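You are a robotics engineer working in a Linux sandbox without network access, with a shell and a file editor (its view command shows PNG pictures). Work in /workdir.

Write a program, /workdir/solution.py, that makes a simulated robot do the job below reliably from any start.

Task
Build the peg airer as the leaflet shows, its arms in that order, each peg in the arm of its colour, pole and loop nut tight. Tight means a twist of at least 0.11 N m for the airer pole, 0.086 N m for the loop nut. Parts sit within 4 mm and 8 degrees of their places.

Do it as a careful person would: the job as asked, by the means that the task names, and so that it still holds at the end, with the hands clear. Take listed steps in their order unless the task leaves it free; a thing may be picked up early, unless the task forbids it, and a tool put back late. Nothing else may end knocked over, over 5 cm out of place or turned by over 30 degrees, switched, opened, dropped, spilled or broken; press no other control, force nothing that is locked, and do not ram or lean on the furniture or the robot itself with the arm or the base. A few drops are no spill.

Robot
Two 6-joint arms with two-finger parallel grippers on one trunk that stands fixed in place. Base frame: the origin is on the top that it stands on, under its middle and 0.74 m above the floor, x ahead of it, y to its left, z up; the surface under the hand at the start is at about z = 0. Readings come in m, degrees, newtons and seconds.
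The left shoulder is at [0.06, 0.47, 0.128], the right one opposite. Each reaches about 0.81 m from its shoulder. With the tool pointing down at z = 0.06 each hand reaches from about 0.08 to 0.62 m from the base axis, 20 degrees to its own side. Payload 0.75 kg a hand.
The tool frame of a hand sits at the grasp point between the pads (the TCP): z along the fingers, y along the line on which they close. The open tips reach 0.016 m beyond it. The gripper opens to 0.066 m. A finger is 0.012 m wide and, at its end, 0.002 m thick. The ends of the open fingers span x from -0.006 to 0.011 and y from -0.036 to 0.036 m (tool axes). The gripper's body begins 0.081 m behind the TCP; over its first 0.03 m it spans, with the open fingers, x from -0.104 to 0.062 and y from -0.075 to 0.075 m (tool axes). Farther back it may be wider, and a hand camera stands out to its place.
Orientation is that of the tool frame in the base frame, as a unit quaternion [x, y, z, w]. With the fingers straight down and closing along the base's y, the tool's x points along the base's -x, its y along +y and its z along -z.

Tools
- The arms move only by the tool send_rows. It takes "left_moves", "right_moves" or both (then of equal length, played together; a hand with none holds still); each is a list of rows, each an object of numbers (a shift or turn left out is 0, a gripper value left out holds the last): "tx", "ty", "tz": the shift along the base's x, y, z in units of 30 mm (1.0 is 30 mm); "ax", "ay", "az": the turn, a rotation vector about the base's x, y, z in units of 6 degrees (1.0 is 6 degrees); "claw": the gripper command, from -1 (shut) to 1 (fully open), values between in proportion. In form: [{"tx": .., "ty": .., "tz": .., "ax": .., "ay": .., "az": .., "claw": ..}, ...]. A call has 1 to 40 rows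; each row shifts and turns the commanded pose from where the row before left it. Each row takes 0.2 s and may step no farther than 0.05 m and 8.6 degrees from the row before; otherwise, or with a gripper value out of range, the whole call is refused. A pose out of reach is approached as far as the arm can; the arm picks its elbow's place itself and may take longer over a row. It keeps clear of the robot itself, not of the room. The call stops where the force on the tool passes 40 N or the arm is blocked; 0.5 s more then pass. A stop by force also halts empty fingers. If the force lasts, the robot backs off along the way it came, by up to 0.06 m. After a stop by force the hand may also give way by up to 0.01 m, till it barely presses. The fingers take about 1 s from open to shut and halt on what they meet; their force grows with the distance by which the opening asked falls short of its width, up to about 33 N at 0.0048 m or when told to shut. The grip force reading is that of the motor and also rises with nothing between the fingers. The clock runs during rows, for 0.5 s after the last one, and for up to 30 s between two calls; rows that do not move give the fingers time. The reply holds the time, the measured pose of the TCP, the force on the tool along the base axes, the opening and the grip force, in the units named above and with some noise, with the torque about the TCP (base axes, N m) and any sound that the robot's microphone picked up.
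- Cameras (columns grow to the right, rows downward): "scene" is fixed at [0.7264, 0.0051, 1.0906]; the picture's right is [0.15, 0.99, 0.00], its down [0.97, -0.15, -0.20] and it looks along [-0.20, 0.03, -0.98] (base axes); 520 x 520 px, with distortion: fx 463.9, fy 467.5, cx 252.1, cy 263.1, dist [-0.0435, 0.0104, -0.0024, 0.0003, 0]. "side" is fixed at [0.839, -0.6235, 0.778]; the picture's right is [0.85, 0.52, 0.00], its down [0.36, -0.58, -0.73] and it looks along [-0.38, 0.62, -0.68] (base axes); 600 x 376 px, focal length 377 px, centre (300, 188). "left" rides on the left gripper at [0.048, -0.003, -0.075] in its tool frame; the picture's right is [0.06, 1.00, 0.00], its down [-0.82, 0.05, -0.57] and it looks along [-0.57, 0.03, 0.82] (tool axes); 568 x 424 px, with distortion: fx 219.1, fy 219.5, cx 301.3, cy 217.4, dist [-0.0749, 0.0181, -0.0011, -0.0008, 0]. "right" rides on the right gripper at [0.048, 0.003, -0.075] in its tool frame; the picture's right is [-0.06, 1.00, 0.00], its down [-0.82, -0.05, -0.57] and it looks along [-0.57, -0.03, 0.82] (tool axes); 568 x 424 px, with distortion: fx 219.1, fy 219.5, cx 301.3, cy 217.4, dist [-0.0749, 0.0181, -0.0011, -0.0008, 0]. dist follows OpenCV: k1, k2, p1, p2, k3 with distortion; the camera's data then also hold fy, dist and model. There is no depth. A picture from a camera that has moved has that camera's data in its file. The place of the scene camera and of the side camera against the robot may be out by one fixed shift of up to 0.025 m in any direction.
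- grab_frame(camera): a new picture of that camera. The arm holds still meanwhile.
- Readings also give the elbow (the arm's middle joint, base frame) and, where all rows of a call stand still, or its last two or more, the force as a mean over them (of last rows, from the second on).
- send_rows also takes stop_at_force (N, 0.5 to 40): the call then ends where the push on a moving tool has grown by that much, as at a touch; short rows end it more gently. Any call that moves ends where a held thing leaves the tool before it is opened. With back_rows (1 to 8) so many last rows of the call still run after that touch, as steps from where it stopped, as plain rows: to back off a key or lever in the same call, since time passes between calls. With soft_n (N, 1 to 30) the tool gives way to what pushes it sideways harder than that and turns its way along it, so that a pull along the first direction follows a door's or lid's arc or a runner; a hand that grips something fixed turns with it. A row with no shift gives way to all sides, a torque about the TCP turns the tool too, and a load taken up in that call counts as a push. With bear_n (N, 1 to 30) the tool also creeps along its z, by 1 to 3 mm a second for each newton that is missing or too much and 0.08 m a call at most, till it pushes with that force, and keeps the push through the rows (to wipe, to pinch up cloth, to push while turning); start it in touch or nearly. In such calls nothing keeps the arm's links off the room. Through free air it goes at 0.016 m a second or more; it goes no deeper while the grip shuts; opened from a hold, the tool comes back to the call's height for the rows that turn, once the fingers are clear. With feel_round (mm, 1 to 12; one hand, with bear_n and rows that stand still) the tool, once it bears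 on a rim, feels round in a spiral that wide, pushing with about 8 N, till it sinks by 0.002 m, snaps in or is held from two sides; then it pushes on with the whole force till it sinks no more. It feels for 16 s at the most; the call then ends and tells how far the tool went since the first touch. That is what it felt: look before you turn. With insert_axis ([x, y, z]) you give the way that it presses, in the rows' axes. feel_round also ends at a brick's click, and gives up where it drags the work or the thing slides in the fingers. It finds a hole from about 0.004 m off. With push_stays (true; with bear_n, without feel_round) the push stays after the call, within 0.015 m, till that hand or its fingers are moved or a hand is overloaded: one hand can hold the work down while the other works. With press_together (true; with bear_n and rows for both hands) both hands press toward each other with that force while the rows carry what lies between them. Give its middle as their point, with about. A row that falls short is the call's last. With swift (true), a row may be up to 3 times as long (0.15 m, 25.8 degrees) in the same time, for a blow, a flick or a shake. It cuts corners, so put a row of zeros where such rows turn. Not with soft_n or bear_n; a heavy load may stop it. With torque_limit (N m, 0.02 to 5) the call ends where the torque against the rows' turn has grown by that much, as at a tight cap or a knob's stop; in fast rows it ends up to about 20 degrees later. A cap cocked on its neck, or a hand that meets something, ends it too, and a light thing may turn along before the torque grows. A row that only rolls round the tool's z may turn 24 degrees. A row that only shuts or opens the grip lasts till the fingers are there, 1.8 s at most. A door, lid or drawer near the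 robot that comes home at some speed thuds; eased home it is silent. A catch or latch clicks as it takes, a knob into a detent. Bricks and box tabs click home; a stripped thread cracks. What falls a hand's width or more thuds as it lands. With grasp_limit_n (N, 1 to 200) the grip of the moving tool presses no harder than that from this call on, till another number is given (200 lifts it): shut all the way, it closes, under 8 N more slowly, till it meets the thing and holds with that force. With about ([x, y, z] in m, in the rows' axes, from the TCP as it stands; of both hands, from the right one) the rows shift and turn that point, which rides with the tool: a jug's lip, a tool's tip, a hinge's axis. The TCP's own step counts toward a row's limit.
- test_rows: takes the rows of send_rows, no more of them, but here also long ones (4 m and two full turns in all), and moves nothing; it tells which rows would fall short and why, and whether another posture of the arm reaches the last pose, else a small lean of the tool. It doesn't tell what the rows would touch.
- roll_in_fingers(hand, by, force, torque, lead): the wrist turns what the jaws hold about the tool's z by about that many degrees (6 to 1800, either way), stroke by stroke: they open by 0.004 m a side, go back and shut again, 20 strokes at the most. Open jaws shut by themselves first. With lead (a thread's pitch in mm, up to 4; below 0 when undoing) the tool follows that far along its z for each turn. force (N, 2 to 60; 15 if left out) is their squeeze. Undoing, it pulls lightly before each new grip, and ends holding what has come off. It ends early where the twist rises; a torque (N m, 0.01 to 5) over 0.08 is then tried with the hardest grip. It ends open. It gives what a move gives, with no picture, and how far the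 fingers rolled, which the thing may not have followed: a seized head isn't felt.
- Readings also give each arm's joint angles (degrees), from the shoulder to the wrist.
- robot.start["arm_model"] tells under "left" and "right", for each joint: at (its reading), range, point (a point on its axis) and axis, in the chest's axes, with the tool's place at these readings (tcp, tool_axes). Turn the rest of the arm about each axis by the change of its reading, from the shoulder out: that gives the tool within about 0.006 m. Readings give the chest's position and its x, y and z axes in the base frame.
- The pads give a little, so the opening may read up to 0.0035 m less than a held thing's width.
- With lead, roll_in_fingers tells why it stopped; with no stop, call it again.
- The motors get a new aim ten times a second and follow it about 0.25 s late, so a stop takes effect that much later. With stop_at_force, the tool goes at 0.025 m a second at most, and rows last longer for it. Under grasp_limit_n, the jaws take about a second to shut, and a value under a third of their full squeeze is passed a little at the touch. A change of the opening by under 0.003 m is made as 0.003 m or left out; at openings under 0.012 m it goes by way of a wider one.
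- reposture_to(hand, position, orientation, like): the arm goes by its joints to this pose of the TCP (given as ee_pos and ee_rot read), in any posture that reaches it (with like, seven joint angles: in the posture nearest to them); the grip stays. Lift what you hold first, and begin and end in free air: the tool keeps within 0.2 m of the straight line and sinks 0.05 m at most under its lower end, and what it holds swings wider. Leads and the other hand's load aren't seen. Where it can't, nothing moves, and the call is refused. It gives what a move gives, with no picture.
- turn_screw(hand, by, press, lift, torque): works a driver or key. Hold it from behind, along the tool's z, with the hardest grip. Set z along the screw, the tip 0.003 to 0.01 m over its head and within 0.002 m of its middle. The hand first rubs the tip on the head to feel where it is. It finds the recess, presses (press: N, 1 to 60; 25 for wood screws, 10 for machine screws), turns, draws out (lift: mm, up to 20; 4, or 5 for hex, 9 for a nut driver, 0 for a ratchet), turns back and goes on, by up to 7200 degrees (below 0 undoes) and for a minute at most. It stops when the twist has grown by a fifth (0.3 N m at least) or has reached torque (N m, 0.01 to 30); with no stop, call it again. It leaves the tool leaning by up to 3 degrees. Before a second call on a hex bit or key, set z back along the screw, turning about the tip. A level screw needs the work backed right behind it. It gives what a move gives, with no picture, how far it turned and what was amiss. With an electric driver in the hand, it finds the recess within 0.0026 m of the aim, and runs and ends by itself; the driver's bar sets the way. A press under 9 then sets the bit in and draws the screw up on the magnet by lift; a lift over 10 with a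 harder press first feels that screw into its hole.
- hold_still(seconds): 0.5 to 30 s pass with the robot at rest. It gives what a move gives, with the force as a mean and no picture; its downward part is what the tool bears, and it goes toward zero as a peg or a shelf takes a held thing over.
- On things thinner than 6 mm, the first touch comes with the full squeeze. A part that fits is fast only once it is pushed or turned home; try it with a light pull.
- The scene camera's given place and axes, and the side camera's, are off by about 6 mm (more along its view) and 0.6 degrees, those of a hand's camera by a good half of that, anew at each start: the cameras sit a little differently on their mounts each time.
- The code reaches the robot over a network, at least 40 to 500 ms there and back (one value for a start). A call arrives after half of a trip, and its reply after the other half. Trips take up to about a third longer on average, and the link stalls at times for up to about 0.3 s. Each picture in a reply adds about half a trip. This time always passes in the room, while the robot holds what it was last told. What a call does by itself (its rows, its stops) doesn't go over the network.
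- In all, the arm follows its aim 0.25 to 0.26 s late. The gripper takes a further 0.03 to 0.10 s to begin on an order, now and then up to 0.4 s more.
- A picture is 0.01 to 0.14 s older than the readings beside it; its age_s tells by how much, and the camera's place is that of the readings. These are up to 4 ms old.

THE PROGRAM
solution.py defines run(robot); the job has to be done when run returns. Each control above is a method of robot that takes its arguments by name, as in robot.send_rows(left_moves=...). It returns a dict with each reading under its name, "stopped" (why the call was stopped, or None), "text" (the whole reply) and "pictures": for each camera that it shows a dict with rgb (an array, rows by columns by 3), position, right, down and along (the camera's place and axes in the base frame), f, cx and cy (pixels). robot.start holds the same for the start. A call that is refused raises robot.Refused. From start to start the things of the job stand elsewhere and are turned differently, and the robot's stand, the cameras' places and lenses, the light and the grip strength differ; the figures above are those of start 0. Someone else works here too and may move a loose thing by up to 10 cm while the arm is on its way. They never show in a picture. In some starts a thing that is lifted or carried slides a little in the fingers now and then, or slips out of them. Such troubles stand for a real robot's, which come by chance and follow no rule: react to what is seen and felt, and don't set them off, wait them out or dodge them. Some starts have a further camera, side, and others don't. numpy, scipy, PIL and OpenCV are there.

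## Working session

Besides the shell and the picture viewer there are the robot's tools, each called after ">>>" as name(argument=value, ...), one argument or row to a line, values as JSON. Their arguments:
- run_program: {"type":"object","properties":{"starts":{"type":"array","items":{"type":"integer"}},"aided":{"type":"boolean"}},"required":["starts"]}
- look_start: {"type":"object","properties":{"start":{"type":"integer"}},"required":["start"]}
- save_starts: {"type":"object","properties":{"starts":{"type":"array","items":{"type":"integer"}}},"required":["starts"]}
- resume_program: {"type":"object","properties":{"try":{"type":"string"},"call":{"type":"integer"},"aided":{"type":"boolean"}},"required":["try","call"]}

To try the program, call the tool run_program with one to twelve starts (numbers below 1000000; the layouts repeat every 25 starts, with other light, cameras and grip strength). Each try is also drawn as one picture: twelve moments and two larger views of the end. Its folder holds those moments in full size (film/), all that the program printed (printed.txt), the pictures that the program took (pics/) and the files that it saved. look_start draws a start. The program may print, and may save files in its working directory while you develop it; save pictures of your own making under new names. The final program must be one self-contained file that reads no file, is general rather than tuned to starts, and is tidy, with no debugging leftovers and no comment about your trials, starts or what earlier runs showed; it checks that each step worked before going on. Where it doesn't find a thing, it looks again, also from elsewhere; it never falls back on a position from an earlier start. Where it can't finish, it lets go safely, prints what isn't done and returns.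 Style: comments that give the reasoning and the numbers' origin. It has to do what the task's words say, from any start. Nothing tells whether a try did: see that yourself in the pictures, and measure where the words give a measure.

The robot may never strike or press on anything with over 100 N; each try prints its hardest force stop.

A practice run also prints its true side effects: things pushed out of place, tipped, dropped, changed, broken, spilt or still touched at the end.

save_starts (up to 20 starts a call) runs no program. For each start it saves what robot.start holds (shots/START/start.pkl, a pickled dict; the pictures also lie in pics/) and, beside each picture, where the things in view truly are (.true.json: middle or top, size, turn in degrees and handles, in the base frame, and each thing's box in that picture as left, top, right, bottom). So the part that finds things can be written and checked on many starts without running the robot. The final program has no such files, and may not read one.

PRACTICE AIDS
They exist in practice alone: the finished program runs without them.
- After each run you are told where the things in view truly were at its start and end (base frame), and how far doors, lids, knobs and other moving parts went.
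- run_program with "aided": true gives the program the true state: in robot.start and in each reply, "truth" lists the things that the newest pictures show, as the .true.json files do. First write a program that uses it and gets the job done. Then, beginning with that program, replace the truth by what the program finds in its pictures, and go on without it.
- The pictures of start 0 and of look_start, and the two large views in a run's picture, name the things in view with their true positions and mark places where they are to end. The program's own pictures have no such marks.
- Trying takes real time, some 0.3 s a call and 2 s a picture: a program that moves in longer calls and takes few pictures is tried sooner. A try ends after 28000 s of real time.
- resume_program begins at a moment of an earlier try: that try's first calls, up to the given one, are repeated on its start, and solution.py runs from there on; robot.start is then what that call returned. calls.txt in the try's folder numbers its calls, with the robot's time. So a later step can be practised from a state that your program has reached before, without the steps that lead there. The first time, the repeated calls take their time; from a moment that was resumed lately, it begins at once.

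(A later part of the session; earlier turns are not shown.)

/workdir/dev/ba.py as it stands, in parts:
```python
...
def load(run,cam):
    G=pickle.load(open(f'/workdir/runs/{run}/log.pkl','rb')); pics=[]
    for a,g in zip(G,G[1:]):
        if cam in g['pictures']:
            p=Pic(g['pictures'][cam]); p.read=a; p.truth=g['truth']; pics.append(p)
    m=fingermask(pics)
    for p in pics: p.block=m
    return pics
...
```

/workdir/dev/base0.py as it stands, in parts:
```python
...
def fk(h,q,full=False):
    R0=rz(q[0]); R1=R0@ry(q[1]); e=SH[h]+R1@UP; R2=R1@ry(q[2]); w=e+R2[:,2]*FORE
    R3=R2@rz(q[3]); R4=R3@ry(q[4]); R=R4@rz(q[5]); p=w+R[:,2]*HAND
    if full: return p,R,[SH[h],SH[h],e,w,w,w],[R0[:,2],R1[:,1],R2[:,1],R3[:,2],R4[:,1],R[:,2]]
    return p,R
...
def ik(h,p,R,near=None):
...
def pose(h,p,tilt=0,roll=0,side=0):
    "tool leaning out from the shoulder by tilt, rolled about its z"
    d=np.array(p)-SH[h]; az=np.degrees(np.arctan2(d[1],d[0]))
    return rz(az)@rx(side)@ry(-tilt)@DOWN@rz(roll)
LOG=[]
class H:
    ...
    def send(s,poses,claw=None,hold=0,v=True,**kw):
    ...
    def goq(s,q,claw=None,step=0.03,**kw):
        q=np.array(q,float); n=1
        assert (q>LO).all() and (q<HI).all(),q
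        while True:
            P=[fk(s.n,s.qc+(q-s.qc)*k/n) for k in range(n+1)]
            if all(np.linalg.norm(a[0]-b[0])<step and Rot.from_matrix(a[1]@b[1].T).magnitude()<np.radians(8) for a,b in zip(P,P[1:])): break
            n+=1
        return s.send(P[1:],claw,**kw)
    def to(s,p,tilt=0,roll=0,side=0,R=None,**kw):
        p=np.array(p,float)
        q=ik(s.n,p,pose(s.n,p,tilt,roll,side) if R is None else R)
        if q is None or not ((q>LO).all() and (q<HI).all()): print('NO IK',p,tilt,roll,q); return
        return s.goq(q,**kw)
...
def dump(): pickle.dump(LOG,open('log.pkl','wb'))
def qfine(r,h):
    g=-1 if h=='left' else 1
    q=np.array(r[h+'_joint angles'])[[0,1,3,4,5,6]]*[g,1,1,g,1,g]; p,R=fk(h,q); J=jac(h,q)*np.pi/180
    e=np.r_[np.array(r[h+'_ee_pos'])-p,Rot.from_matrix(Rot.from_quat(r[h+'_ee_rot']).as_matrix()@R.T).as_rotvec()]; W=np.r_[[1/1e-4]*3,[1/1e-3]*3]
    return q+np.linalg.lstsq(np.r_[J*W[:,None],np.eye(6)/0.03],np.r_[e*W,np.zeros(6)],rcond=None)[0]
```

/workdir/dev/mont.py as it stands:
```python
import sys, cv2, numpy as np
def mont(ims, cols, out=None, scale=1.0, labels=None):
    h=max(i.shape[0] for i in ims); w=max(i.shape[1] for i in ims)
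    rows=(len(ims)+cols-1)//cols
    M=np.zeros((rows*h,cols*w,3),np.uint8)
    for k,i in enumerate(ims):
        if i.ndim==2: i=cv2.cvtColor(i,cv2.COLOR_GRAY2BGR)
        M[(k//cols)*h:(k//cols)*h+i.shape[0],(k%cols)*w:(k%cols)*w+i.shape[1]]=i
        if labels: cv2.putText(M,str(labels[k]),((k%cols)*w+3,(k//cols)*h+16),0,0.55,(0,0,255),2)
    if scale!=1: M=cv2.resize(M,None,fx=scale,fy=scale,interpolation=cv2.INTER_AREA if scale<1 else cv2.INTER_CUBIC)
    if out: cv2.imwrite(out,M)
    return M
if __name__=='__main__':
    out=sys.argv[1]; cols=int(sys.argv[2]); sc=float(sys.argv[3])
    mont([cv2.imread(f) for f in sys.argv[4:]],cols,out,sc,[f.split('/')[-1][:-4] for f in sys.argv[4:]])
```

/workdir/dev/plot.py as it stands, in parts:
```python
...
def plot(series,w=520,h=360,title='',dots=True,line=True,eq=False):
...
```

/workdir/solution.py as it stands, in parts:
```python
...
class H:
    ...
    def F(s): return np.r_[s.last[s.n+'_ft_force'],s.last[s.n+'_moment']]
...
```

```bash
cd /workdir; cat dev/em2.py; cat solution.py | sed -n '100,160p'; ls runs/006_start0/pics | head -100
```

```text
from em import *
import itertools
U=np.r_[[1e-3]*3,[np.pi/180]*3]
def fkx(h,q,L):
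    R0=rz(q[0]); R1=R0@ry(q[1]); e=SH[h]+R1@(UP*(1+L[0]/300)); R2=R1@ry(q[2]); w=e+R2[:,2]*(FORE+L[1]/1e3)
    R=R2@rz(q[3])@ry(q[4])@rz(q[5]); return frame(w+R[:,2]*HAND,R)
groups=dict(mount=np.r_[4,4,4,.5,.5,.5],off=np.full(6,3.),shift=np.full(3,10.),btilt=np.full(2,1.),comp=np.r_[.5,.5,.5,3,3,3],gain=np.full(6,2.),link=np.full(2,3.),lash=np.full(6,1.))
for run in ('006_start0','006_start25'):
    for h in ('left','right'):
        S=[d for d in D if d['key'][:2]==(run,h)]
        G=pickle.load(open(f'/workdir/runs/{run}/log.pkl','rb')); G=[g for g in G if g['tag']=='move' and g['hand']==h]; sg=np.zeros(6); dirs={}
        for a,b in zip(G,G[1:]):
            d=qof(b,h)-qof(a,h); sg=np.clip(sg+d/0.3,-1,1); dirs[b['clock']]=sg
        Ms=[inv(frame(d['read'][h+'_ee_pos'],Rot.from_quat(d['read'][h+'_ee_rot']).as_matrix()))@d['T0'] for d in S]
        M=frame(np.mean([m[:3,3] for m in Ms],0),Rot.from_matrix([m[:3,:3] for m in Ms]).mean().as_matrix())
        for d in S:
            Tt=d['T0']@inv(M); d['q']=ik(h,Tt[:3,3],Tt[:3,:3],qof(d['read'],h)); d['g']=grav(h,d['q']); d['s']=dirs[d['read']['clock']]
            C=np.linalg.inv(d['H'])*1.0**2+np.diag([3e-4]*3+[2e-3]*3)**2; d['L']=np.linalg.cholesky(np.linalg.inv(C)).T
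        for use in (['shift'],['shift','btilt'],['shift','comp'],['shift','gain'],['shift','link'],['shift','lash'],['gain','link','comp']):
            use=['mount','off']+use; sig=np.concatenate([groups[u] for u in use])
            def unpack(x):
                P={k:0*v for k,v in groups.items()}; i=0
                for u in use: P[u]=x[i:i+len(groups[u])]; i+=len(groups[u])
                return P
            def err(P,d):
                T=fkx(h,d['q']+P['off']+P['comp']*d['g']+P['gain']*d['q']/100+P['lash']*d['s'],P['link'])
                return lg(inv(d['T'])@frame(SH[h])@tw(np.r_[P['shift'],P['btilt'],0]*U)@frame(-SH[h])@T@M@tw(P['mount']*U))
            def res(x):
                P=unpack(x); return np.r_[np.concatenate([d['L']@err(P,d) for d in S]),x/sig]
            r=least_squares(res,0*sig,loss='soft_l1',ftol=1e-4); P=unpack(r.x)
            E=np.array([err(P,d) for d in S])/U
            print(run,h,'cost',round(r.cost/len(S),2),'mad',np.median(abs(E),0).round(2),*[f'{u} {P[u].round(2)}' for u in use])
    for j,n,st in ((0,20,.05),(1,40,.1),(2,30,.06),(3,25,.06),(4,30,.06),(5,20,.1)):
        for sg in (1,-1):
            for k in range(n):
                q=R.qc.copy(); q[j]+=sg*st
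                R.goq(q,v=False); LOG[-1]['tag']='sweep%d'%j
    for j in range(3):
        for sg in (-1,1):
            for k in range(25):
                R.go(R.p+np.eye(3)[j]*sg*0.0005,v=False); LOG[-1]['tag']='cart%d'%j
    for k in range(10): R.go(v=False); LOG[-1]['tag']='still'
    dump()
000_left.json
000_left.png
000_right.json
000_right.png
000_scene.json
000_scene.png
000_side.json
000_side.png
007_right.json
007_right.png
012_right.json
012_right.png
017_right.json
017_right.png
022_right.json
022_right.png
027_right.json
027_right.png
031_right.json
031_right.png
036_right.json
036_right.png
041_right.json
041_right.png
046_right.json
046_right.png
050_right.json
050_right.png
055_right.json
055_right.png
060_right.json
060_right.png
065_right.json
065_right.png
070_right.json
070_right.png
075_right.json
075_right.png
080_right.json
080_right.png
085_right.json
085_right.png
089_right.json
089_right.png
095_right.json
095_right.png
099_right.json
099_right.png
104_right.json
104_right.png
109_right.json
109_right.png
113_right.json
113_right.png
118_right.json
118_right.png
123_right.json
123_right.png
127_right.json
127_right.png
132_right.json
132_right.png
136_right.json
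136_right.png
141_right.json
141_right.png
145_right.json
145_right.png
150_right.json
150_right.png
154_right.json
154_right.png
159_right.json
159_right.png
166_left.json
166_left.png
170_left.json
170_left.png
175_left.json
175_left.png
179_left.json
179_left.png
184_left.json
184_left.png
188_left.json
188_left.png
193_left.json
193_left.png
198_left.json
198_left.png
202_left.json
202_left.png
207_left.json
207_left.png
211_left.json
211_left.png
216_left.json
216_left.png
220_left.json
220_left.png
```

```bash
cd /workdir; python3 - <<'E'
import pickle,numpy as np
a=pickle.load(open('shots/0/start.pkl','rb'))
print(a.keys()); import json; print(json.dumps(a['arm_model'],default=lambda x:x.tolist())[:1800])
for i in range(40):
    b=pickle.load(open(f'shots/{i}/start.pkl','rb'))
    if i<4: print(b['arm_model']['left']['joints'][1] if 'joints' in b['arm_model']['left'] else 0, b['chest position'])
E
cat dev/base0.py > solution.py; cat >> solution.py <<'E'
def run(robot):
    R=H(robot,'right')
    p=np.array([0.38,-0.05,0.17]); Ro=pose('right',p)
    L=H(robot,'left'); L.to([0.3,0.35,0.3])
    R.last=robot.reposture_to(hand='right',position=list(p),orientation=list(Rot.from_matrix(Ro).as_quat()))
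    R.p=p; R.R=Ro; R.qc=ik('right',p,Ro); q0=R.qc.copy()
    for tag,back,n in (('a',np.array([1.,4,2,1.5,2,1.5]),2),('b',np.array([1.,4,2,1.5,2,1.5]),6),('c',-np.array([1.,4,2,1.5,2,1.5]),3)):
        for k in range(24):
            q=q0+max(0,k-7)*0.04
            R.send([fk('right',q-back)]*2+[fk('right',q-back*(1-i/n)) for i in range(1,n+1)],v=False); LOG[-1]['tag']=tag
    for k in range(30):
        q=R.qc.copy(); q[1]+=0.4 if k<15 else -0.4
        R.goq(q,v=False); LOG[-1]['tag']='sh'
    rng=np.random.default_rng(0)
    for k in range(24):
        q=q0+max(0,k-7)*0.04; A=np.array([.6,2.2,1.1,.8,1.1,1.])
        R.send([fk('right',q+A*(-1)**i*(1-i/12)) for i in range(13)],v=False); LOG[-1]['tag']='d'
    dump()
E
```

```text
dict_keys(['stopped', 'text', 'clock', 'left_ee_pos', 'left_ee_rot', 'left_ft_force', 'left_moment', 'left_gripper_width', 'left_grasp_force', 'left_joint angles', 'left_elbow', 'right_ee_pos', 'right_ee_rot', 'right_ft_force', 'right_moment', 'right_gripper_width', 'right_grasp_force', 'right_joint angles', 'right_elbow', 'chest position', 'chest axes', 'pictures', 'arm_model'])
{"left": {"at": [50.12, 8.33, 0.01, 71.75, 0.02, 100.66, 50.15], "range": [[-175.0, 175.0], [-104.0, 70.0], [0.0, 0.0], [2.0, 178.0], [-175.0, 175.0], [-105.0, 126.0], [-175.0, 175.0]], "point": [[0.06, 0.47, -0.048], [0.06, 0.47, 0.0], [0.06, 0.47, 0.0], [0.1256, 0.3914, 0.2882], [0.2519, 0.2402, 0.3227], [0.3151, 0.1646, 0.3399], [0.3142, 0.1657, 0.2352]], "axis": [[0.0, 0.0, -1.0], [0.7674, 0.6411, 0.0], [0.0, 0.0, 0.0], [0.7674, 0.6411, 0.0], [-0.6315, 0.756, -0.1723], [0.7675, 0.6411, -0.0003], [0.0085, -0.0097, 0.9999]], "slides": [false, false, false, false, false, false, false], "tcp": [0.3135, 0.1666, 0.1402], "tool_axes": [[-1.0, -0.0011, 0.0077], [-0.0011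, 1.0, 0.0097], [-0.0077, 0.0097, -0.9999]]}, "right": {"at": [60.88, 22.25, 0.0, 51.62, 0.16, 106.98, 60.8], "range": [[-175.0, 175.0], [-104.0, 70.0], [0.0, 0.0], [2.0, 178.0], [-175.0, 175.0], [-105.0, 126.0], [-175.0, 175.0]], "point": [[0.06, -0.47, -0.048], [0.06, -0.47, 0.0], [0.06, -0.47, 0.0], [0.1421, -0.3226, 0.2552], [0.2356, -0.1548, 0.3107], [0.2824, -0.0709, 0.3385], [0.2813, -0.0721, 0.2338]], "axis": [[0.0, 0.0, 1.0], [-0.8736, 0.4866, 0.0], [0.0, 0.0, 0.0], [-0.8736, 0.4866, 0.0], [0.4675, 0.8392, 0.2778], [-0.874, 0.486, 0.0027], [-0.0096, -0.0117, -0.9999]], "slides": [false, false, false, false, false, false, false], "tcp": [0.2805, -0.0732, 0.1388], "tool_axes": [[-1.0, -0.0013, 0.0088], [-0.0014, 0.9999, -0.0117], [-0.0088, -0.0117, -0.9999]]}}
0 [0.0001, -0.0, 0.1281]
0 [0.0001, 0.0001, 0.1281]
0 [-0.0001, -0.0, 0.128]
0 [0.0002, 0.0, 0.128]
```

>>> run_program(
  starts=[0,1],
  aided=true,
)

```text
start 0: the program crashed; ended at 4 s after 3 calls; force stops 0; side effects: none; picture: runs/008_start0/film.png
truly, at the start (base frame, m): airer foot middle [0.453, -0.029, 0.016], turned 98.0 degrees; airer hub middle [0.498, 0.26, 0.023], turned 90.0 degrees; red airer arm middle [0.566, -0.303, 0.022], turned 106.0 degrees; red swivel peg middle [0.361, 0.416, 0.038], turned 125.0 degrees; yellow airer arm middle [0.436, -0.341, 0.022], turned 106.0 degrees; yellow swivel peg middle [0.47, 0.176, 0.038], turned -161.0 degrees; green airer arm middle [0.522, -0.316, 0.022], turned 106.0 degrees; green swivel peg middle [0.352, 0.276, 0.038], turned -100.0 degrees; blue airer arm middle [0.393, -0.353, 0.022], turned 106.0 degrees; blue swivel peg middle [0.374, 0.186, 0.038], turned 95.0 degrees; pink airer arm middle [0.479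, -0.328, 0.022], turned 106.0 degrees; pink swivel peg middle [0.651, 0.227, 0.038], turned 109.0 degrees; clamp disc middle [0.58, 0.26, 0.01], turned 90.0 degrees; airer pole middle [0.495, 0.39, 0.08], turned 90.0 degrees; loop nut middle [0.58, 0.38, 0.029], turned 90.0 degrees; airer leaflet middle [0.175, 0.01, 0.133], turned 84.0 degrees
truly, at the end (base frame, m): airer foot middle [0.453, -0.029, 0.016], turned 98.0 degrees; airer hub middle [0.498, 0.26, 0.023], turned 90.0 degrees; red airer arm middle [0.566, -0.303, 0.022], turned 106.0 degrees; red swivel peg middle [0.361, 0.416, 0.038], turned 125.0 degrees; yellow airer arm middle [0.436, -0.341, 0.022], turned 106.0 degrees; yellow swivel peg middle [0.47, 0.176, 0.038], turned -161.0 degrees; green airer arm middle [0.522, -0.316, 0.022], turned 106.0 degrees; green swivel peg middle [0.352, 0.276, 0.038], turned -100.0 degrees; blue airer arm middle [0.393, -0.353, 0.022], turned 106.0 degrees; blue swivel peg middle [0.374, 0.186, 0.038], turned 95.0 degrees; pink airer arm middle [0.479, -0.328, 0.022], turned 106.0 degrees; pink swivel peg middle [0.651, 0.227, 0.038], turned 109.0 degrees; clamp disc middle [0.58, 0.26, 0.01], turned 90.0 degrees; airer pole middle [0.495, 0.39, 0.08], turned 90.0 degrees; loop nut middle [0.58, 0.38, 0.029], turned 90.0 degrees; airer leaflet middle [0.175, 0.01, 0.133], turned 84.0 degrees
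left t 2.0 cmd [0.3  0.35 0.3 ] err [ 4.  -4.8  0.9] dq [ 0.07  1.25 -1.39 -0.8   0.43 -0.1 ] tau [-0.16 -0.07 -2.98 -0.13 -2.08 -0.03] F [7.9, -4.8, 5.2] w 0.0659 g 0.0 q [-26.5 -14.5  91.5  -0.8 103.3  -0.1] None {}
Traceback (most recent call last):
  File "solution.py", line 109, in run
    R.send([fk('right',q-back)]*2+[fk('right',q-back*(1-i/n)) for i in range(1,n+1)],v=False); LOG[-1]['tag']=tag
    ~~~~~~^^^^^^^^^^^^^^^^^^^^^^^^^^^^^^^^^^^^^^^^^^^^^^^^^^^^^^^^^^^^^^^^^^^^^^^^^^^^^^^^^^^
  File "solution.py", line 64, in send
    s.last=s.r.send_rows(**{s.n+'_moves':rows[i:i+40]},**kw)
           ~~~~~~~~~~~~~^^^^^^^^^^^^^^^^^^^^^^^^^^^^^^^^^^^^
Refused: row 1 steps farther than a row can; nothing moved

start 1: the program crashed; ended at 4 s after 3 calls; force stops 0; side effects: none; picture: runs/008_start1/film.png
truly, at the start (base frame, m): airer foot middle [0.456, 0.003, 0.016], turned 65.0 degrees; airer hub middle [0.54, 0.257, 0.023], turned 95.0 degrees; red airer arm middle [0.567, -0.337, 0.022], turned 89.0 degrees; red swivel peg middle [0.322, 0.393, 0.038], turned -179.0 degrees; yellow airer arm middle [0.432, -0.335, 0.022], turned 89.0 degrees; yellow swivel peg middle [0.521, 0.186, 0.038], turned 119.0 degrees; green airer arm middle [0.522, -0.336, 0.022], turned 89.0 degrees; green swivel peg middle [0.584, 0.141, 0.038], turned -178.0 degrees; blue airer arm middle [0.387, -0.334, 0.022], turned 89.0 degrees; blue swivel peg middle [0.461, 0.142, 0.038], turned 73.0 degrees; pink airer arm middle [0.477, -0.335, 0.022], turned 89.0 degrees; pink swivel peg middle [0.408, 0.443, 0.038], turned -105.0 degrees; clamp disc middle [0.622, 0.265, 0.01], turned 95.0 degrees; airer pole middle [0.525, 0.386, 0.08], turned 95.0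 degrees; loop nut middle [0.611, 0.384, 0.029], turned 95.0 degrees; airer leaflet middle [0.222, 0.049, 0.133], turned 95.0 degrees
truly, at the end (base frame, m): airer foot middle [0.456, 0.003, 0.016], turned 65.0 degrees; airer hub middle [0.54, 0.257, 0.023], turned 95.0 degrees; red airer arm middle [0.567, -0.337, 0.022], turned 89.0 degrees; red swivel peg middle [0.322, 0.393, 0.038], turned -179.0 degrees; yellow airer arm middle [0.432, -0.335, 0.022], turned 89.0 degrees; yellow swivel peg middle [0.521, 0.186, 0.038], turned 119.0 degrees; green airer arm middle [0.522, -0.336, 0.022], turned 89.0 degrees; green swivel peg middle [0.584, 0.141, 0.038], turned -178.0 degrees; blue airer arm middle [0.387, -0.334, 0.022], turned 89.0 degrees; blue swivel peg middle [0.461, 0.142, 0.038], turned 73.0 degrees; pink airer arm middle [0.477, -0.335, 0.022], turned 89.0 degrees; pink swivel peg middle [0.408, 0.443, 0.038], turned -105.0 degrees; clamp disc middle [0.622, 0.265, 0.01], turned 95.0 degrees; airer pole middle [0.525, 0.386, 0.08], turned 95.0 degrees; loop nut middle [0.611, 0.384, 0.029], turned 95.0 degrees; airer leaflet middle [0.222, 0.049, 0.133], turned 95.0 degrees
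left t 1.7 cmd [0.3  0.35 0.3 ] err [ 4.8 -3.7 -0.3] dq [ 0.07  1.25 -1.09 -0.5   0.13 -0.  ] tau [-0.17 -0.03 -3.56 -0.1  -2.57 -0.08] F [9.6, -5.9, 5.9] w 0.066 g 0.0 q [-26.5 -14.5  91.8  -0.5 103.   -0. ] None {}
Traceback (most recent call last):
  File "solution.py", line 109, in run
    R.send([fk('right',q-back)]*2+[fk('right',q-back*(1-i/n)) for i in range(1,n+1)],v=False); LOG[-1]['tag']=tag
    ~~~~~~^^^^^^^^^^^^^^^^^^^^^^^^^^^^^^^^^^^^^^^^^^^^^^^^^^^^^^^^^^^^^^^^^^^^^^^^^^^^^^^^^^^
  File "solution.py", line 64, in send
    s.last=s.r.send_rows(**{s.n+'_moves':rows[i:i+40]},**kw)
           ~~~~~~~~~~~~~^^^^^^^^^^^^^^^^^^^^^^^^^^^^^^^^^^^^
Refused: row 1 steps farther than a row can; nothing moved
```

```bash
cd /workdir; sed -i "s/R.send(\[fk('right',q-back)\]\*2+/R.send([fk('right',q-back\/2)]+[fk('right',q-back)]*2+/; s/A=np.array(\[.6,2.2,1.1,.8,1.1,1.\])/A=np.array([.6,2.0,-1.1,.8,1.1,1.])/" solution.py
```

```text
(no output)
```

>>> run_program(
  starts=[0],
  aided=true,
)

```text
start 0: the program ran to its end; ended at 253 s after 128 calls; force stops 0; side effects: none; picture: runs/009_start0/film.png
truly, at the start (base frame, m): airer foot middle [0.453, -0.029, 0.016], turned 98.0 degrees; airer hub middle [0.498, 0.26, 0.023], turned 90.0 degrees; red airer arm middle [0.566, -0.303, 0.022], turned 106.0 degrees; red swivel peg middle [0.361, 0.416, 0.038], turned 125.0 degrees; yellow airer arm middle [0.436, -0.341, 0.022], turned 106.0 degrees; yellow swivel peg middle [0.47, 0.176, 0.038], turned -161.0 degrees; green airer arm middle [0.522, -0.316, 0.022], turned 106.0 degrees; green swivel peg middle [0.352, 0.276, 0.038], turned -100.0 degrees; blue airer arm middle [0.393, -0.353, 0.022], turned 106.0 degrees; blue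 swivel peg middle [0.374, 0.186, 0.038], turned 95.0 degrees; pink airer arm middle [0.479, -0.328, 0.022], turned 106.0 degrees; pink swivel peg middle [0.651, 0.227, 0.038], turned 109.0 degrees; clamp disc middle [0.58, 0.26, 0.01], turned 90.0 degrees; airer pole middle [0.495, 0.39, 0.08], turned 90.0 degrees; loop nut middle [0.58, 0.38, 0.029], turned 90.0 degrees; airer leaflet middle [0.175, 0.01, 0.133], turned 84.0 degrees
truly, at the end (base frame, m): airer foot middle [0.453, -0.029, 0.016], turned 98.0 degrees; airer hub middle [0.498, 0.26, 0.023], turned 90.0 degrees; red airer arm middle [0.566, -0.303, 0.022], turned 106.0 degrees; red swivel peg middle [0.361, 0.416, 0.038], turned 125.0 degrees; yellow airer arm middle [0.436, -0.341, 0.022], turned 106.0 degrees; yellow swivel peg middle [0.47, 0.176, 0.038], turned -161.0 degrees; green airer arm middle [0.522, -0.316, 0.022], turned 106.0 degrees; green swivel peg middle [0.352, 0.276, 0.038], turned -100.0 degrees; blue airer arm middle [0.393, -0.353, 0.022], turned 106.0 degrees; blue swivel peg middle [0.374, 0.186, 0.038], turned 95.0 degrees; pink airer arm middle [0.479, -0.328, 0.022], turned 106.0 degrees; pink swivel peg middle [0.651, 0.227, 0.038], turned 109.0 degrees; clamp disc middle [0.58, 0.26, 0.01], turned 90.0 degrees; airer pole middle [0.495, 0.39, 0.08], turned 90.0 degrees; loop nut middle [0.58, 0.38, 0.029], turned 90.0 degrees; airer leaflet middle [0.175, 0.01, 0.133], turned 84.0 degrees
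left t 2.0 cmd [0.3  0.35 0.3 ] err [ 4.  -4.8  0.9] dq [ 0.07  1.25 -1.39 -0.8   0.43 -0.1 ] tau [-0.16 -0.07 -2.98 -0.13 -2.08 -0.03] F [7.9, -4.8, 5.2] w 0.0659 g 0.0 q [-26.5 -14.5  91.5  -0.8 103.3  -0.1] None {}
```

```bash
cd /workdir; python3 - <<'E'
import sys; sys.path.insert(0,'dev')
from base0 import *; from plot import *; from mont import *
G=pickle.load(open('runs/009_start0/log.pkl','rb')); ims=[]
for tag in 'abcd':
    S=[g for g in G if g['tag']==tag]; E=np.array([qfine(g,'right')-g['qc'] for g in S])
    print(tag,E.mean(0).round(2),E[1:].std(0).round(3)); ims.append(plot([(range(len(E)),E[:,j]) for j in range(6)],title=tag))
S=[g for g in G if g['tag']=='sh']; Q=np.array([qfine(g,'right') for g in S]); P=np.array([g['right_ee_pos'] for g in S])*1e3
ims.append(plot([(range(len(Q)),Q[:,j]-Q[0,j]) for j in (0,2,3,4,5)],title='sh others'))
ims.append(plot([(P[:,2],P[:,j]-P[0,j]) for j in (0,1)],title='xy vs z'))
mont(ims,3,'v/a.png',0.8)
E
```

```text
a [-0.23  0.26  0.   -0.09 -0.26 -0.34] [0.101 0.225 0.488 0.096 0.33  0.181]
b [-0.24  0.51 -0.34 -0.03 -0.07 -0.34] [0.084 0.229 0.331 0.111 0.237 0.165]
c [ 0.07  3.46 -0.32  0.16  0.77  0.36] [0.075 0.326 0.518 0.104 0.304 0.166]
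d [-0.07  2.64 -1.25  0.08  0.76  0.02] [0.06  0.12  0.374 0.057 0.221 0.096]
```

View /workdir/v/a.png

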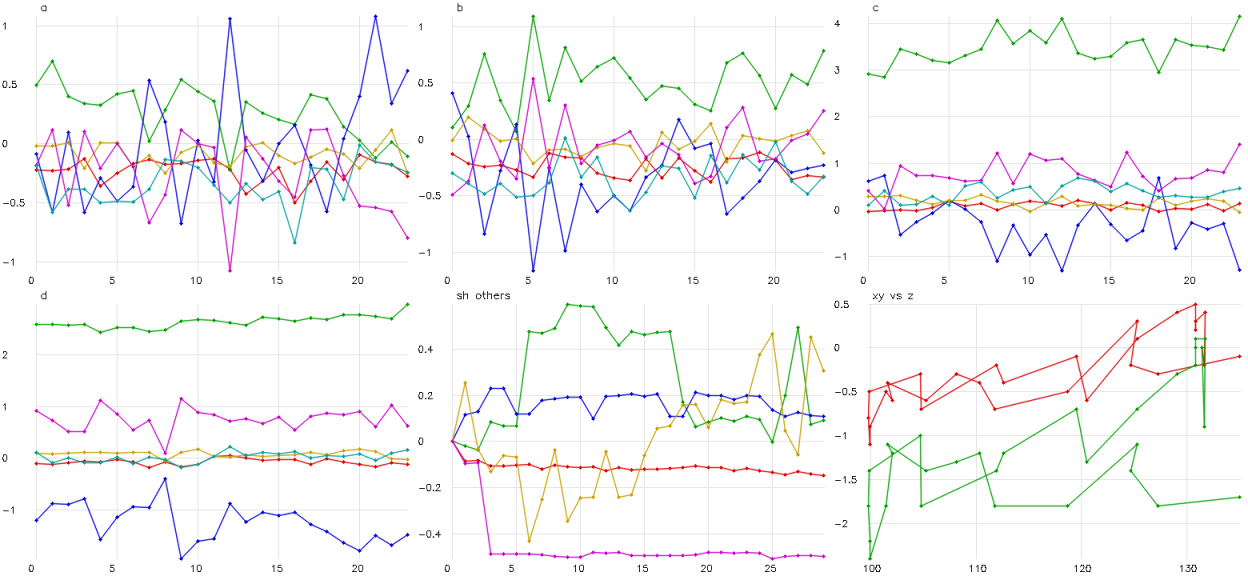

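```bash
mkdir -p /workdir/src; cd /workdir; cat > src/a_core.py <<'E'
import cv2
import numpy as np
from scipy.spatial.transform import Rotation

MM = 1e-3
DEG = np.pi / 180
X, Y, Z = np.eye(3)


# ---------------------------------------------------------------- frames

def rx(d):
    c, s = np.cos(d * DEG), np.sin(d * DEG)
    return np.array([[1, 0, 0], [0, c, -s], [0, s, c]])


def ry(d):
    c, s = np.cos(d * DEG), np.sin(d * DEG)
    return np.array([[c, 0, s], [0, 1, 0], [-s, 0, c]])


def rz(d):
    c, s = np.cos(d * DEG), np.sin(d * DEG)
    return np.array([[c, -s, 0], [s, c, 0], [0, 0, 1]])


def norm(v):
    return np.sqrt(np.sum(np.square(v), -1))


def unit(v):
    return v / np.maximum(norm(v), 1e-12)[..., None]


def wrap(d, period=360):
    return (d + period / 2) % period - period / 2


def bearing(v):
    return np.arctan2(v[1], v[0]) / DEG


def frame(p=(0, 0, 0), R=np.eye(3)):
    T = np.eye(4)
    T[:3, :3], T[:3, 3] = R, p
    return T


def inv(T):
    return frame(-T[:3, :3].T @ T[:3, 3], T[:3, :3].T)


def apply(T, P):
    return np.asarray(P) @ T[:3, :3].T + T[:3, 3]


def twist(x):
    """The frame of a shift x[:3] and a rotation vector x[3:]."""
    return frame(x[:3], cv2.Rodrigues(np.array(x[3:], float))[0])


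def untwist(T):
    return np.r_[T[:3, 3], Rotation.from_matrix(T[:3, :3]).as_rotvec()]


def shifted(T, d):
    return frame(d) @ T


def between(A, B, t):
    turn = Rotation.from_matrix(B[:3, :3] @ A[:3, :3].T).as_rotvec()
    return frame(A[:3, 3] + (B[:3, 3] - A[:3, 3]) * t, cv2.Rodrigues(turn * t)[0] @ A[:3, :3])


def apart(A, B):
    """Distance (m) and angle (degrees) between two frames."""
    d = untwist(inv(A) @ B)
    return norm(d[:3]), norm(d[3:]) / DEG


def pointing(heading, lean=0, roll=0):
    """Tool axes with the fingers down, their tips swung out by lean toward heading, the camera underneath."""
    return rz(heading) @ ry(180 - lean) @ rz(roll)


# ---------------------------------------------------------------- the arms

UPPER_ARM, FOREARM, HAND = np.array([0.05955, 0, 0.3]), 0.3, 0.1997
LOWEST = np.array([-175, -104, 2, -175, -105, -175.])
HIGHEST = np.array([175, 70, 178, 175, 126, 175.])
PLAY = np.array([0.15, 1.35, 0.3, 0.12, 0.35, 0.33])
OPEN = 0.066


class Arm:
    def __init__(self, robot, name, first):
        self.robot, self.name = robot, name
        self.sign = -1 if name == 'left' else 1
        self.shoulder = np.array([0.06, -0.47 * self.sign, 0.128])
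        self.cal = np.zeros(17)
        self.sag = np.array([0, 1.5, 0, 0, 0.3, 0.])
        self.way = np.zeros(6)
        self.read(first)
        self.aim = self.nominal(self.q)
        self.goal = self.q

    def chain(self, q):
        R0 = rz(q[0])
        R1 = R0 @ ry(q[1])
        R2 = R1 @ ry(q[2])
        R3 = R2 @ rz(q[3])
        R = R3 @ ry(q[4]) @ rz(q[5])
        elbow = self.shoulder + R1 @ UPPER_ARM
        wrist = elbow + R2[:, 2] * FOREARM
        pivots = np.array([self.shoulder, self.shoulder, elbow, wrist, wrist, wrist])
        axes = np.array([Z, R1[:, 1], R2[:, 1], R3[:, 2], R3[:, 1], R[:, 2]])
        return frame(wrist + R[:, 2] * HAND, R), pivots, axes

    def nominal(self, q):
        return self.chain(q)[0]

    def stand(self, cal):
        return frame(self.shoulder) @ twist(np.r_[cal[:5], 0]) @ frame(-self.shoulder)

    def tool(self, q=None, cal=None):
        q, cal = self.q if q is None else q, self.cal if cal is None else cal
        return self.stand(cal) @ self.nominal(q + cal[5:11] / DEG)

    def joints(self, T, near=None, reach=0.601):
        T = inv(self.stand(self.cal)) @ T
        w = T[:3, 3] - T[:3, 2] * HAND - self.shoulder
        if not 0.15 < norm(w) < reach:
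            return None
        upper, crook = norm(UPPER_ARM), np.arctan2(UPPER_ARM[0], UPPER_ARM[2])
        bend = np.arccos((w @ w - upper ** 2 - FOREARM ** 2) / (2 * upper * FOREARM))
        lift = np.arctan2(norm(w[:2]), w[2]) - np.arctan2(FOREARM * np.sin(bend), upper + FOREARM * np.cos(bend))
        M = (rz(bearing(w)) @ ry((lift + bend) / DEG)).T @ T[:3, :3]
        ways = [np.array([bearing(w), (lift - crook) / DEG, (bend + crook) / DEG, bearing(s * M[:2, 2]),
                          s * np.arccos(np.clip(M[2, 2], -1, 1)) / DEG, bearing(s * M[2, :2] * [-1, 1])])
                - self.cal[5:11] / DEG for s in (1, -1)]
        q = min(ways, key=lambda q: abs(q[3] - (0 if near is None else near[3])))
        return q if np.all((q > LOWEST + 3) & (q < HIGHEST - 3)) else None

    def read(self, reply):
        self.reply = reply
        s = self.sign
        q = np.array(reply[self.name + '_joint angles'])[[0, 1, 3, 4, 5, 6]] * [s, 1, 1, s, 1, s]
        T, pivots, axes = self.chain(q)
        turn = Rotation.from_quat(reply[self.name + '_ee_rot']) * Rotation.from_matrix(T[:3, :3].T)
        miss = np.r_[(reply[self.name + '_ee_pos'] - T[:3, 3]) / 1e-4, turn.as_rotvec() / 1e-3, np.zeros(6)]
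        J = np.r_[np.cross(axes, T[:3, 3] - pivots).T * DEG / 1e-4, axes.T * DEG / 1e-3, np.eye(6) / 0.03]
        self.q = q + np.linalg.lstsq(J, miss, rcond=None)[0]
        self.width = reply[self.name + '_gripper_width']

    def send(self, rows, **options):
        for i in range(0, len(rows), 40):
            self.read(self.robot.send_rows(**{self.name + '_moves': rows[i:i + 40]}, **options))
            if self.reply['stopped'] or 'now the measured' in self.reply['text']:
                note('STOP', self.reply['stopped'], self.reply['text'][:300])
                self.aim = self.nominal(self.q)
                self.goal = self.q
                return False
        return True

    def follow(self, path, learn=0.7, **options):
        rows = []
        before = self.q if learn else self.goal
        for q in path:
            self.way = np.clip(self.way + (q - before) / 0.1, -1, 1)
            before = q
            aim = self.nominal(q - self.sag + self.way * PLAY)
            shift = aim[:3, 3] - self.aim[:3, 3]
            turn = Rotation.from_matrix(aim[:3, :3] @ self.aim[:3, :3].T).as_rotvec(degrees=True)
            n = int(max(norm(shift) / 0.048, norm(turn) / 8.4)) + 1
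            rows += [dict(zip(('tx', 'ty', 'tz', 'ax', 'ay', 'az'), (np.r_[shift / 0.03, turn / 6] / n).tolist()))] * n
            self.aim = aim
        self.goal = path[-1]
        done = self.send(rows, **options)
        if done:
            self.sag += learn * np.clip(self.q - self.goal, -1.5, 1.5)
        return done

    def anchor(self):
        self.aim = self.nominal(self.q - self.sag)
        self.read(self.robot.reposture_to(hand=self.name, position=self.aim[:3, 3].tolist(),
                                          orientation=Rotation.from_matrix(self.aim[:3, :3]).as_quat().tolist(),
                                          like=list(self.reply[self.name + '_joint angles'])))
        self.goal = self.q

    def swing(self, q, pace=3.0):
        n = int(np.max(np.abs(q - self.q) / [1, 1, 1.5, 2.5, 2.5, 2.5]) / pace) + 2
        t = np.arange(1, n + 1) / n
        return self.follow(self.q + (q - self.q) * (t - 0.8 * np.sin(2 * np.pi * t) / (2 * np.pi))[:, None])

    def straight(self, A, B, near, step):
        distance, angle = apart(A, B)
        n = int(max(distance / step, angle / 6)) + 1
        path = []
        for k in range(1, n + 1):
            near = self.joints(between(A, B, k / n), near, 0.604)
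            if near is None:
                return None
            path.append(near)
        return path

    def line(self, T, step=0.012, learn=0.7, **options):
        return self.follow(self.straight(self.tool(self.q if learn else self.goal), T, self.q, step), learn, **options)

    def settle(self, T, point=(0, 0, 0), across=0.7 * MM, height=2 * MM, tries=12):
        q = self.joints(T, self.q, 0.604)
        for k in range(tries):
            miss = apply(self.tool(), point) - apply(T, point)
            if norm(miss[:2]) < across and abs(miss[2]) < height and apart(self.tool(), T)[1] < 0.8:
                break
            self.follow([q], learn=0.4)
        note('settle', k, (apply(self.tool(), point) - apply(T, point)) / MM)

    def jaws(self, width, force=200):
        self.send([{'claw': float(np.clip(2 * width / OPEN - 1, -1, 1))}], grasp_limit_n=force)
        return self.width
E
cat > dev/aid.py <<'E'

import pickle
np.set_printoptions(precision=4, suppress=True, linewidth=200)
def note(*a): print(*[np.round(x,2) if isinstance(x,(np.ndarray,float)) else x for x in a])
CAL0={'left':[-6.86,-1.55,0.01,0.17,-0.47,-0.33,0.88,-0.68,1.27,-1.1,0.58,-0.1,1.87,-1.36,-0.08,0.08,0.08],'right':[-2.08,2.07,-0.33,-0.11,-0.23,1.43,0.17,-0.05,-4.28,-0.58,4.66,3.03,0.86,-4.91,-0.03,0.29,0.25]}
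def arms(robot,anchor=(1,1)):
    first=robot.hold_still(seconds=0.5); A=[Arm(robot,n,first) for n in ('left','right')]
    for a,k in zip(A,anchor):
        a.cal=np.array(CAL0[a.name])*np.r_[[MM]*3,[DEG]*8,[MM]*3,[DEG]*3]
        if k: a.anchor()
        else: a.aim=a.nominal(a.q-a.sag)
    return A
def truth(robot,cam='side',show=()):
    T={t['name']:t for t in robot.grab_frame(camera=cam)['truth']}
    for n in T:
        if any(s in n for s in show): print('  T',n,T[n]['centre'],T[n]['yaw'],T[n]['tilt'],T[n]['foot_top_z'])
    return T
def say(a,tag=''):
    r=a.reply; n=a.name
    note(tag,n[0],r['clock'],a.tool()[:3,3]/MM,'F',r[n+'_ft_force'],r[n+'_moment'],'w',round(a.width*1e3,1),'g',r[n+'_grasp_force'],{k:v for k,v in r.items() if not k.startswith(('left','right','chest','text','pictures','truth','clock')) and v})
def at(a,p,lean=0,roll=0,heading=None):
    p=np.array(p,float); return frame(p,pointing(bearing(p-a.shoulder) if heading is None else heading,lean,roll))
def goto(a,T): a.swing(a.joints(T))
def lookat(a,target,dist,heading,elev):
    "camera ray to target at elev degrees below horizontal, 15 deg above the camera axis"
    lean=90-elev-25
    R=pointing(heading,lean); d=rz(heading)@np.array([np.cos(elev*DEG),0,-np.sin(elev*DEG)])
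    return frame(np.array(target)-d*dist-R@[0.048,0,-0.075],R)
E
cat > dev/x.sh <<'E'
#!/bin/sh
cd /workdir; cat src/a_core.py dev/aid.py > solution.py; cat >> solution.py
E
chmod +x dev/x.sh; dev/x.sh <<'E'
def run(robot):
    L,R=arms(robot)
    goto(R,at(R,[0.36,-0.25,0.25]))
    T=at(L,[0.453,-0.029,0.036],25); T=shifted(T,-0.009*T[:3,2]*[1,1,0])
    L.jaws(0.03)
    goto(L,shifted(T,[0,0,0.12])); L.line(shifted(T,[0,0,0.02])); L.line(T,0.005); L.settle(T); truth(robot,'left',['foot'])
    L.jaws(0); say(L,'stud'); truth(robot,'left',['foot'])
    for k in range(1,7): L.line(shifted(T,[0,0,0.006*k]),0.005,learn=0); say(L,'lift')
    truth(robot,'side',['foot'])
    U=shifted(T,[0.365-0.453,0.06+0.029,0]); L.line(shifted(U,[0,0,0.036]),0.008,learn=0); say(L); truth(robot,'side',['foot'])
    L.line(U,0.004,learn=0); say(L); L.jaws(0.03); L.line(shifted(U,[0,0,0.2])); F=truth(robot,'side',['foot'])['airer foot']['centre']
    T=at(L,[0.495,0.39,0.092]); L.jaws(0.05)
    goto(L,shifted(T,[0,0,0.13])); L.settle(shifted(T,[0,0,0.11])); L.line(T,0.008); L.settle(T); truth(robot,'left',['pole'])
    L.jaws(0); say(L,'pole'); truth(robot,'left',['pole'])
    L.line(shifted(T,[0,0,0.11])); say(L); truth(robot,'left',['pole'])
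    U=at(L,[F[0],F[1],0.088+0.038])
    L.line(shifted(U,[0,0,0.075])); L.line(U,0.008); L.settle(U,(0,0,0.088),0.5*MM); say(L)
    goto(R,at(R,[0.34,-0.06,0.10],35,0,75)); truth(robot,'right',['pole','foot']); truth(robot,'left')
E
```

```text
(no output)
```

>>> run_program(
  starts=[0],
  aided=true,
)

```text
start 0: the program ran to its end; ended at 96 s after 77 calls; force stops 0; side effects: airer pole is still touched; picture: runs/010_start0/film.png
truly, at the start (base frame, m): airer foot middle [0.453, -0.029, 0.016], turned 98.0 degrees; airer hub middle [0.498, 0.26, 0.023], turned 90.0 degrees; red airer arm middle [0.566, -0.303, 0.022], turned 106.0 degrees; red swivel peg middle [0.361, 0.416, 0.038], turned 125.0 degrees; yellow airer arm middle [0.436, -0.341, 0.022], turned 106.0 degrees; yellow swivel peg middle [0.47, 0.176, 0.038], turned -161.0 degrees; green airer arm middle [0.522, -0.316, 0.022], turned 106.0 degrees; green swivel peg middle [0.352, 0.276, 0.038], turned -100.0 degrees; blue airer arm middle [0.393, -0.353, 0.022], turned 106.0 degrees; blue swivel peg middle [0.374, 0.186, 0.038], turned 95.0 degrees; pink airer arm middle [0.479, -0.328, 0.022], turned 106.0 degrees; pink swivel peg middle [0.651, 0.227, 0.038], turned 109.0 degrees; clamp disc middle [0.58, 0.26, 0.01], turned 90.0 degrees; airer pole middle [0.495, 0.39, 0.08], turned 90.0 degrees; loop nut middle [0.58, 0.38, 0.029], turned 90.0 degrees; airer leaflet middle [0.175, 0.01, 0.133], turned 84.0 degrees
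truly, at the end (base frame, m): airer foot middle [0.367, 0.055, 0.016], turned 83.0 degrees; airer hub middle [0.497, 0.26, 0.023], turned 90.0 degrees; red airer arm middle [0.566, -0.303, 0.022], turned 106.0 degrees; red swivel peg middle [0.361, 0.416, 0.038], turned 125.0 degrees; yellow airer arm middle [0.436, -0.341, 0.022], turned 106.0 degrees; yellow swivel peg middle [0.47, 0.176, 0.038], turned -161.0 degrees; green airer arm middle [0.522, -0.316, 0.022], turned 106.0 degrees; green swivel peg middle [0.352, 0.276, 0.038], turned -100.0 degrees; blue airer arm middle [0.393, -0.353, 0.022], turned 106.0 degrees; blue swivel peg middle [0.374, 0.186, 0.038], turned 95.0 degrees; pink airer arm middle [0.479, -0.328, 0.022], turned 106.0 degrees; pink swivel peg middle [0.651, 0.227, 0.038], turned 109.0 degrees; clamp disc middle [0.58, 0.26, 0.01], turned 90.0 degrees; airer pole middle [0.367, 0.058, 0.11], turned 48.0 degrees; loop nut middle [0.579, 0.38, 0.029], turned 90.0 degrees; airer leaflet middle [0.175, 0.01, 0.133], turned 84.0 degrees
settle 11 [ 0.55 -0.11  2.31]
  T airer foot [0.453, -0.029, 0.016] 98.0 0 [0.0, 0.032]
stud l 26.2 [451.   -26.38  38.37] F [-4.6, 8.0, 11.5] [-0.24, -0.18, -0.03] w 7.2 g 33.1 {}
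  T airer foot [0.453, -0.029, 0.016] 98.0 0 [0.0, 0.032]
lift l 27.6 [450.2  -25.44  38.26] F [7.0, -5.4, -4.1] [-0.14, -0.38, 0.03] w 7.2 g 32.3 {}
lift l 28.6 [447.74 -23.28  38.34] F [-1.2, 3.1, -9.3] [-0.33, -0.19, -0.05] w 7.2 g 32.4 {}
lift l 29.7 [446.08 -21.43  38.6 ] F [-3.2, 6.7, -11.3] [-0.21, -0.18, -0.02] w 7.2 g 33.0 {}
lift l 30.8 [443.83 -19.41  39.24] F [-12.7, 16.9, -16.6] [-0.13, -0.11, 0.0] w 7.2 g 32.8 {}
lift l 31.8 [443.48 -19.27  41.34] F [-11.7, 14.6, -17.7] [-0.15, -0.1, -0.01] w 7.2 g 32.6 {}
lift l 32.9 [442.99 -20.05  45.44] F [-10.5, 13.9, -18.1] [-0.21, -0.07, 0.01] w 7.2 g 33.0 {}
  T airer foot [0.444, -0.022, 0.023] 98.0 1 [0.005, 0.04]
 l 37.0 [357.76  69.93  38.27] F [17.5, -20.3, -18.2] [0.24, 0.19, 0.02] w 7.2 g 33.0 {}
  T airer foot [0.363, 0.063, 0.016] 83.0 0 [0.0, 0.032]
 l 39.7 [361.35  62.87  38.47] F [-2.9, 7.2, 20.9] [0.29, 0.24, -0.02] w 7.2 g 32.9 {}
  T airer foot [0.367, 0.055, 0.016] 83.0 0 [0.0, 0.032]
settle 4 [ 0.24 -0.53 -0.12]
settle 11 [ 0.45 -0.19  1.71]
  T airer pole [0.495, 0.39, 0.08] 90.0 0 [0.004, 0.156]
pole l 69.4 [495.67 389.81  94.37] F [-0.9, 0.9, -0.6] [-0.07, -0.3, 0.01] w 20.5 g 33.4 {}
  T airer pole [0.495, 0.39, 0.08] 90.0 0 [0.004, 0.156]
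 l 72.0 [494.7  390.67 201.98] F [-3.1, 0.6, -6.1] [-0.11, -0.2, -0.01] w 20.5 g 33.4 {}
  T airer pole [0.493, 0.391, 0.188] 91.0 1 [0.112, 0.264]
settle 11 [-0.33  2.64 -1.42]
 l 91.9 [367.12  56.9  124.57] F [1.6, -1.8, -4.5] [-0.15, -0.18, 0.03] w 20.5 g 33.0 {}
  T airer foot [0.367, 0.055, 0.016] 83.0 0 [0.0, 0.032]
  T airer pole [0.367, 0.058, 0.11] 48.0 1 [0.034, 0.186]
```

```bash
cd /workdir; ls runs/010_start0/pics/*.png | tail -9; P=runs/010_start0/pics; python3 dev/mont.py v/a.png 3 0.9 $(ls $P/*.png | tail -10 | grep -v side | tail -7 | sed -n '2,7p'); tail -30 runs/010_start0/calls.txt | cut -c1-200
```

```text
runs/010_start0/pics/027_left.png
runs/010_start0/pics/035_side.png
runs/010_start0/pics/038_side.png
runs/010_start0/pics/043_side.png
runs/010_start0/pics/067_left.png
runs/010_start0/pics/069_left.png
runs/010_start0/pics/071_left.png
runs/010_start0/pics/091_right.png
runs/010_start0/pics/092_left.png
48 61.4 s send_rows
49 62.2 s send_rows
50 63.1 s send_rows
51 64.0 s send_rows
52 64.9 s send_rows
53 66.0 s send_rows
54 66.9 s send_rows
55 67.8 s send_rows
56 68.0 s grab_frame
57 69.4 s send_rows
58 69.5 s grab_frame
59 72.0 s send_rows
60 72.2 s grab_frame
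61 79.0 s send_rows
62 81.5 s send_rows
63 82.3 s send_rows
64 83.2 s send_rows
65 84.1 s send_rows
66 84.9 s send_rows
67 85.8 s send_rows
68 86.7 s send_rows
69 87.6 s send_rows
70 88.4 s send_rows
71 89.3 s send_rows
72 90.2 s send_rows
73 91.0 s send_rows
74 91.9 s send_rows
75 95.0 s send_rows
76 95.1 s grab_frame
77 95.4 s grab_frame
```

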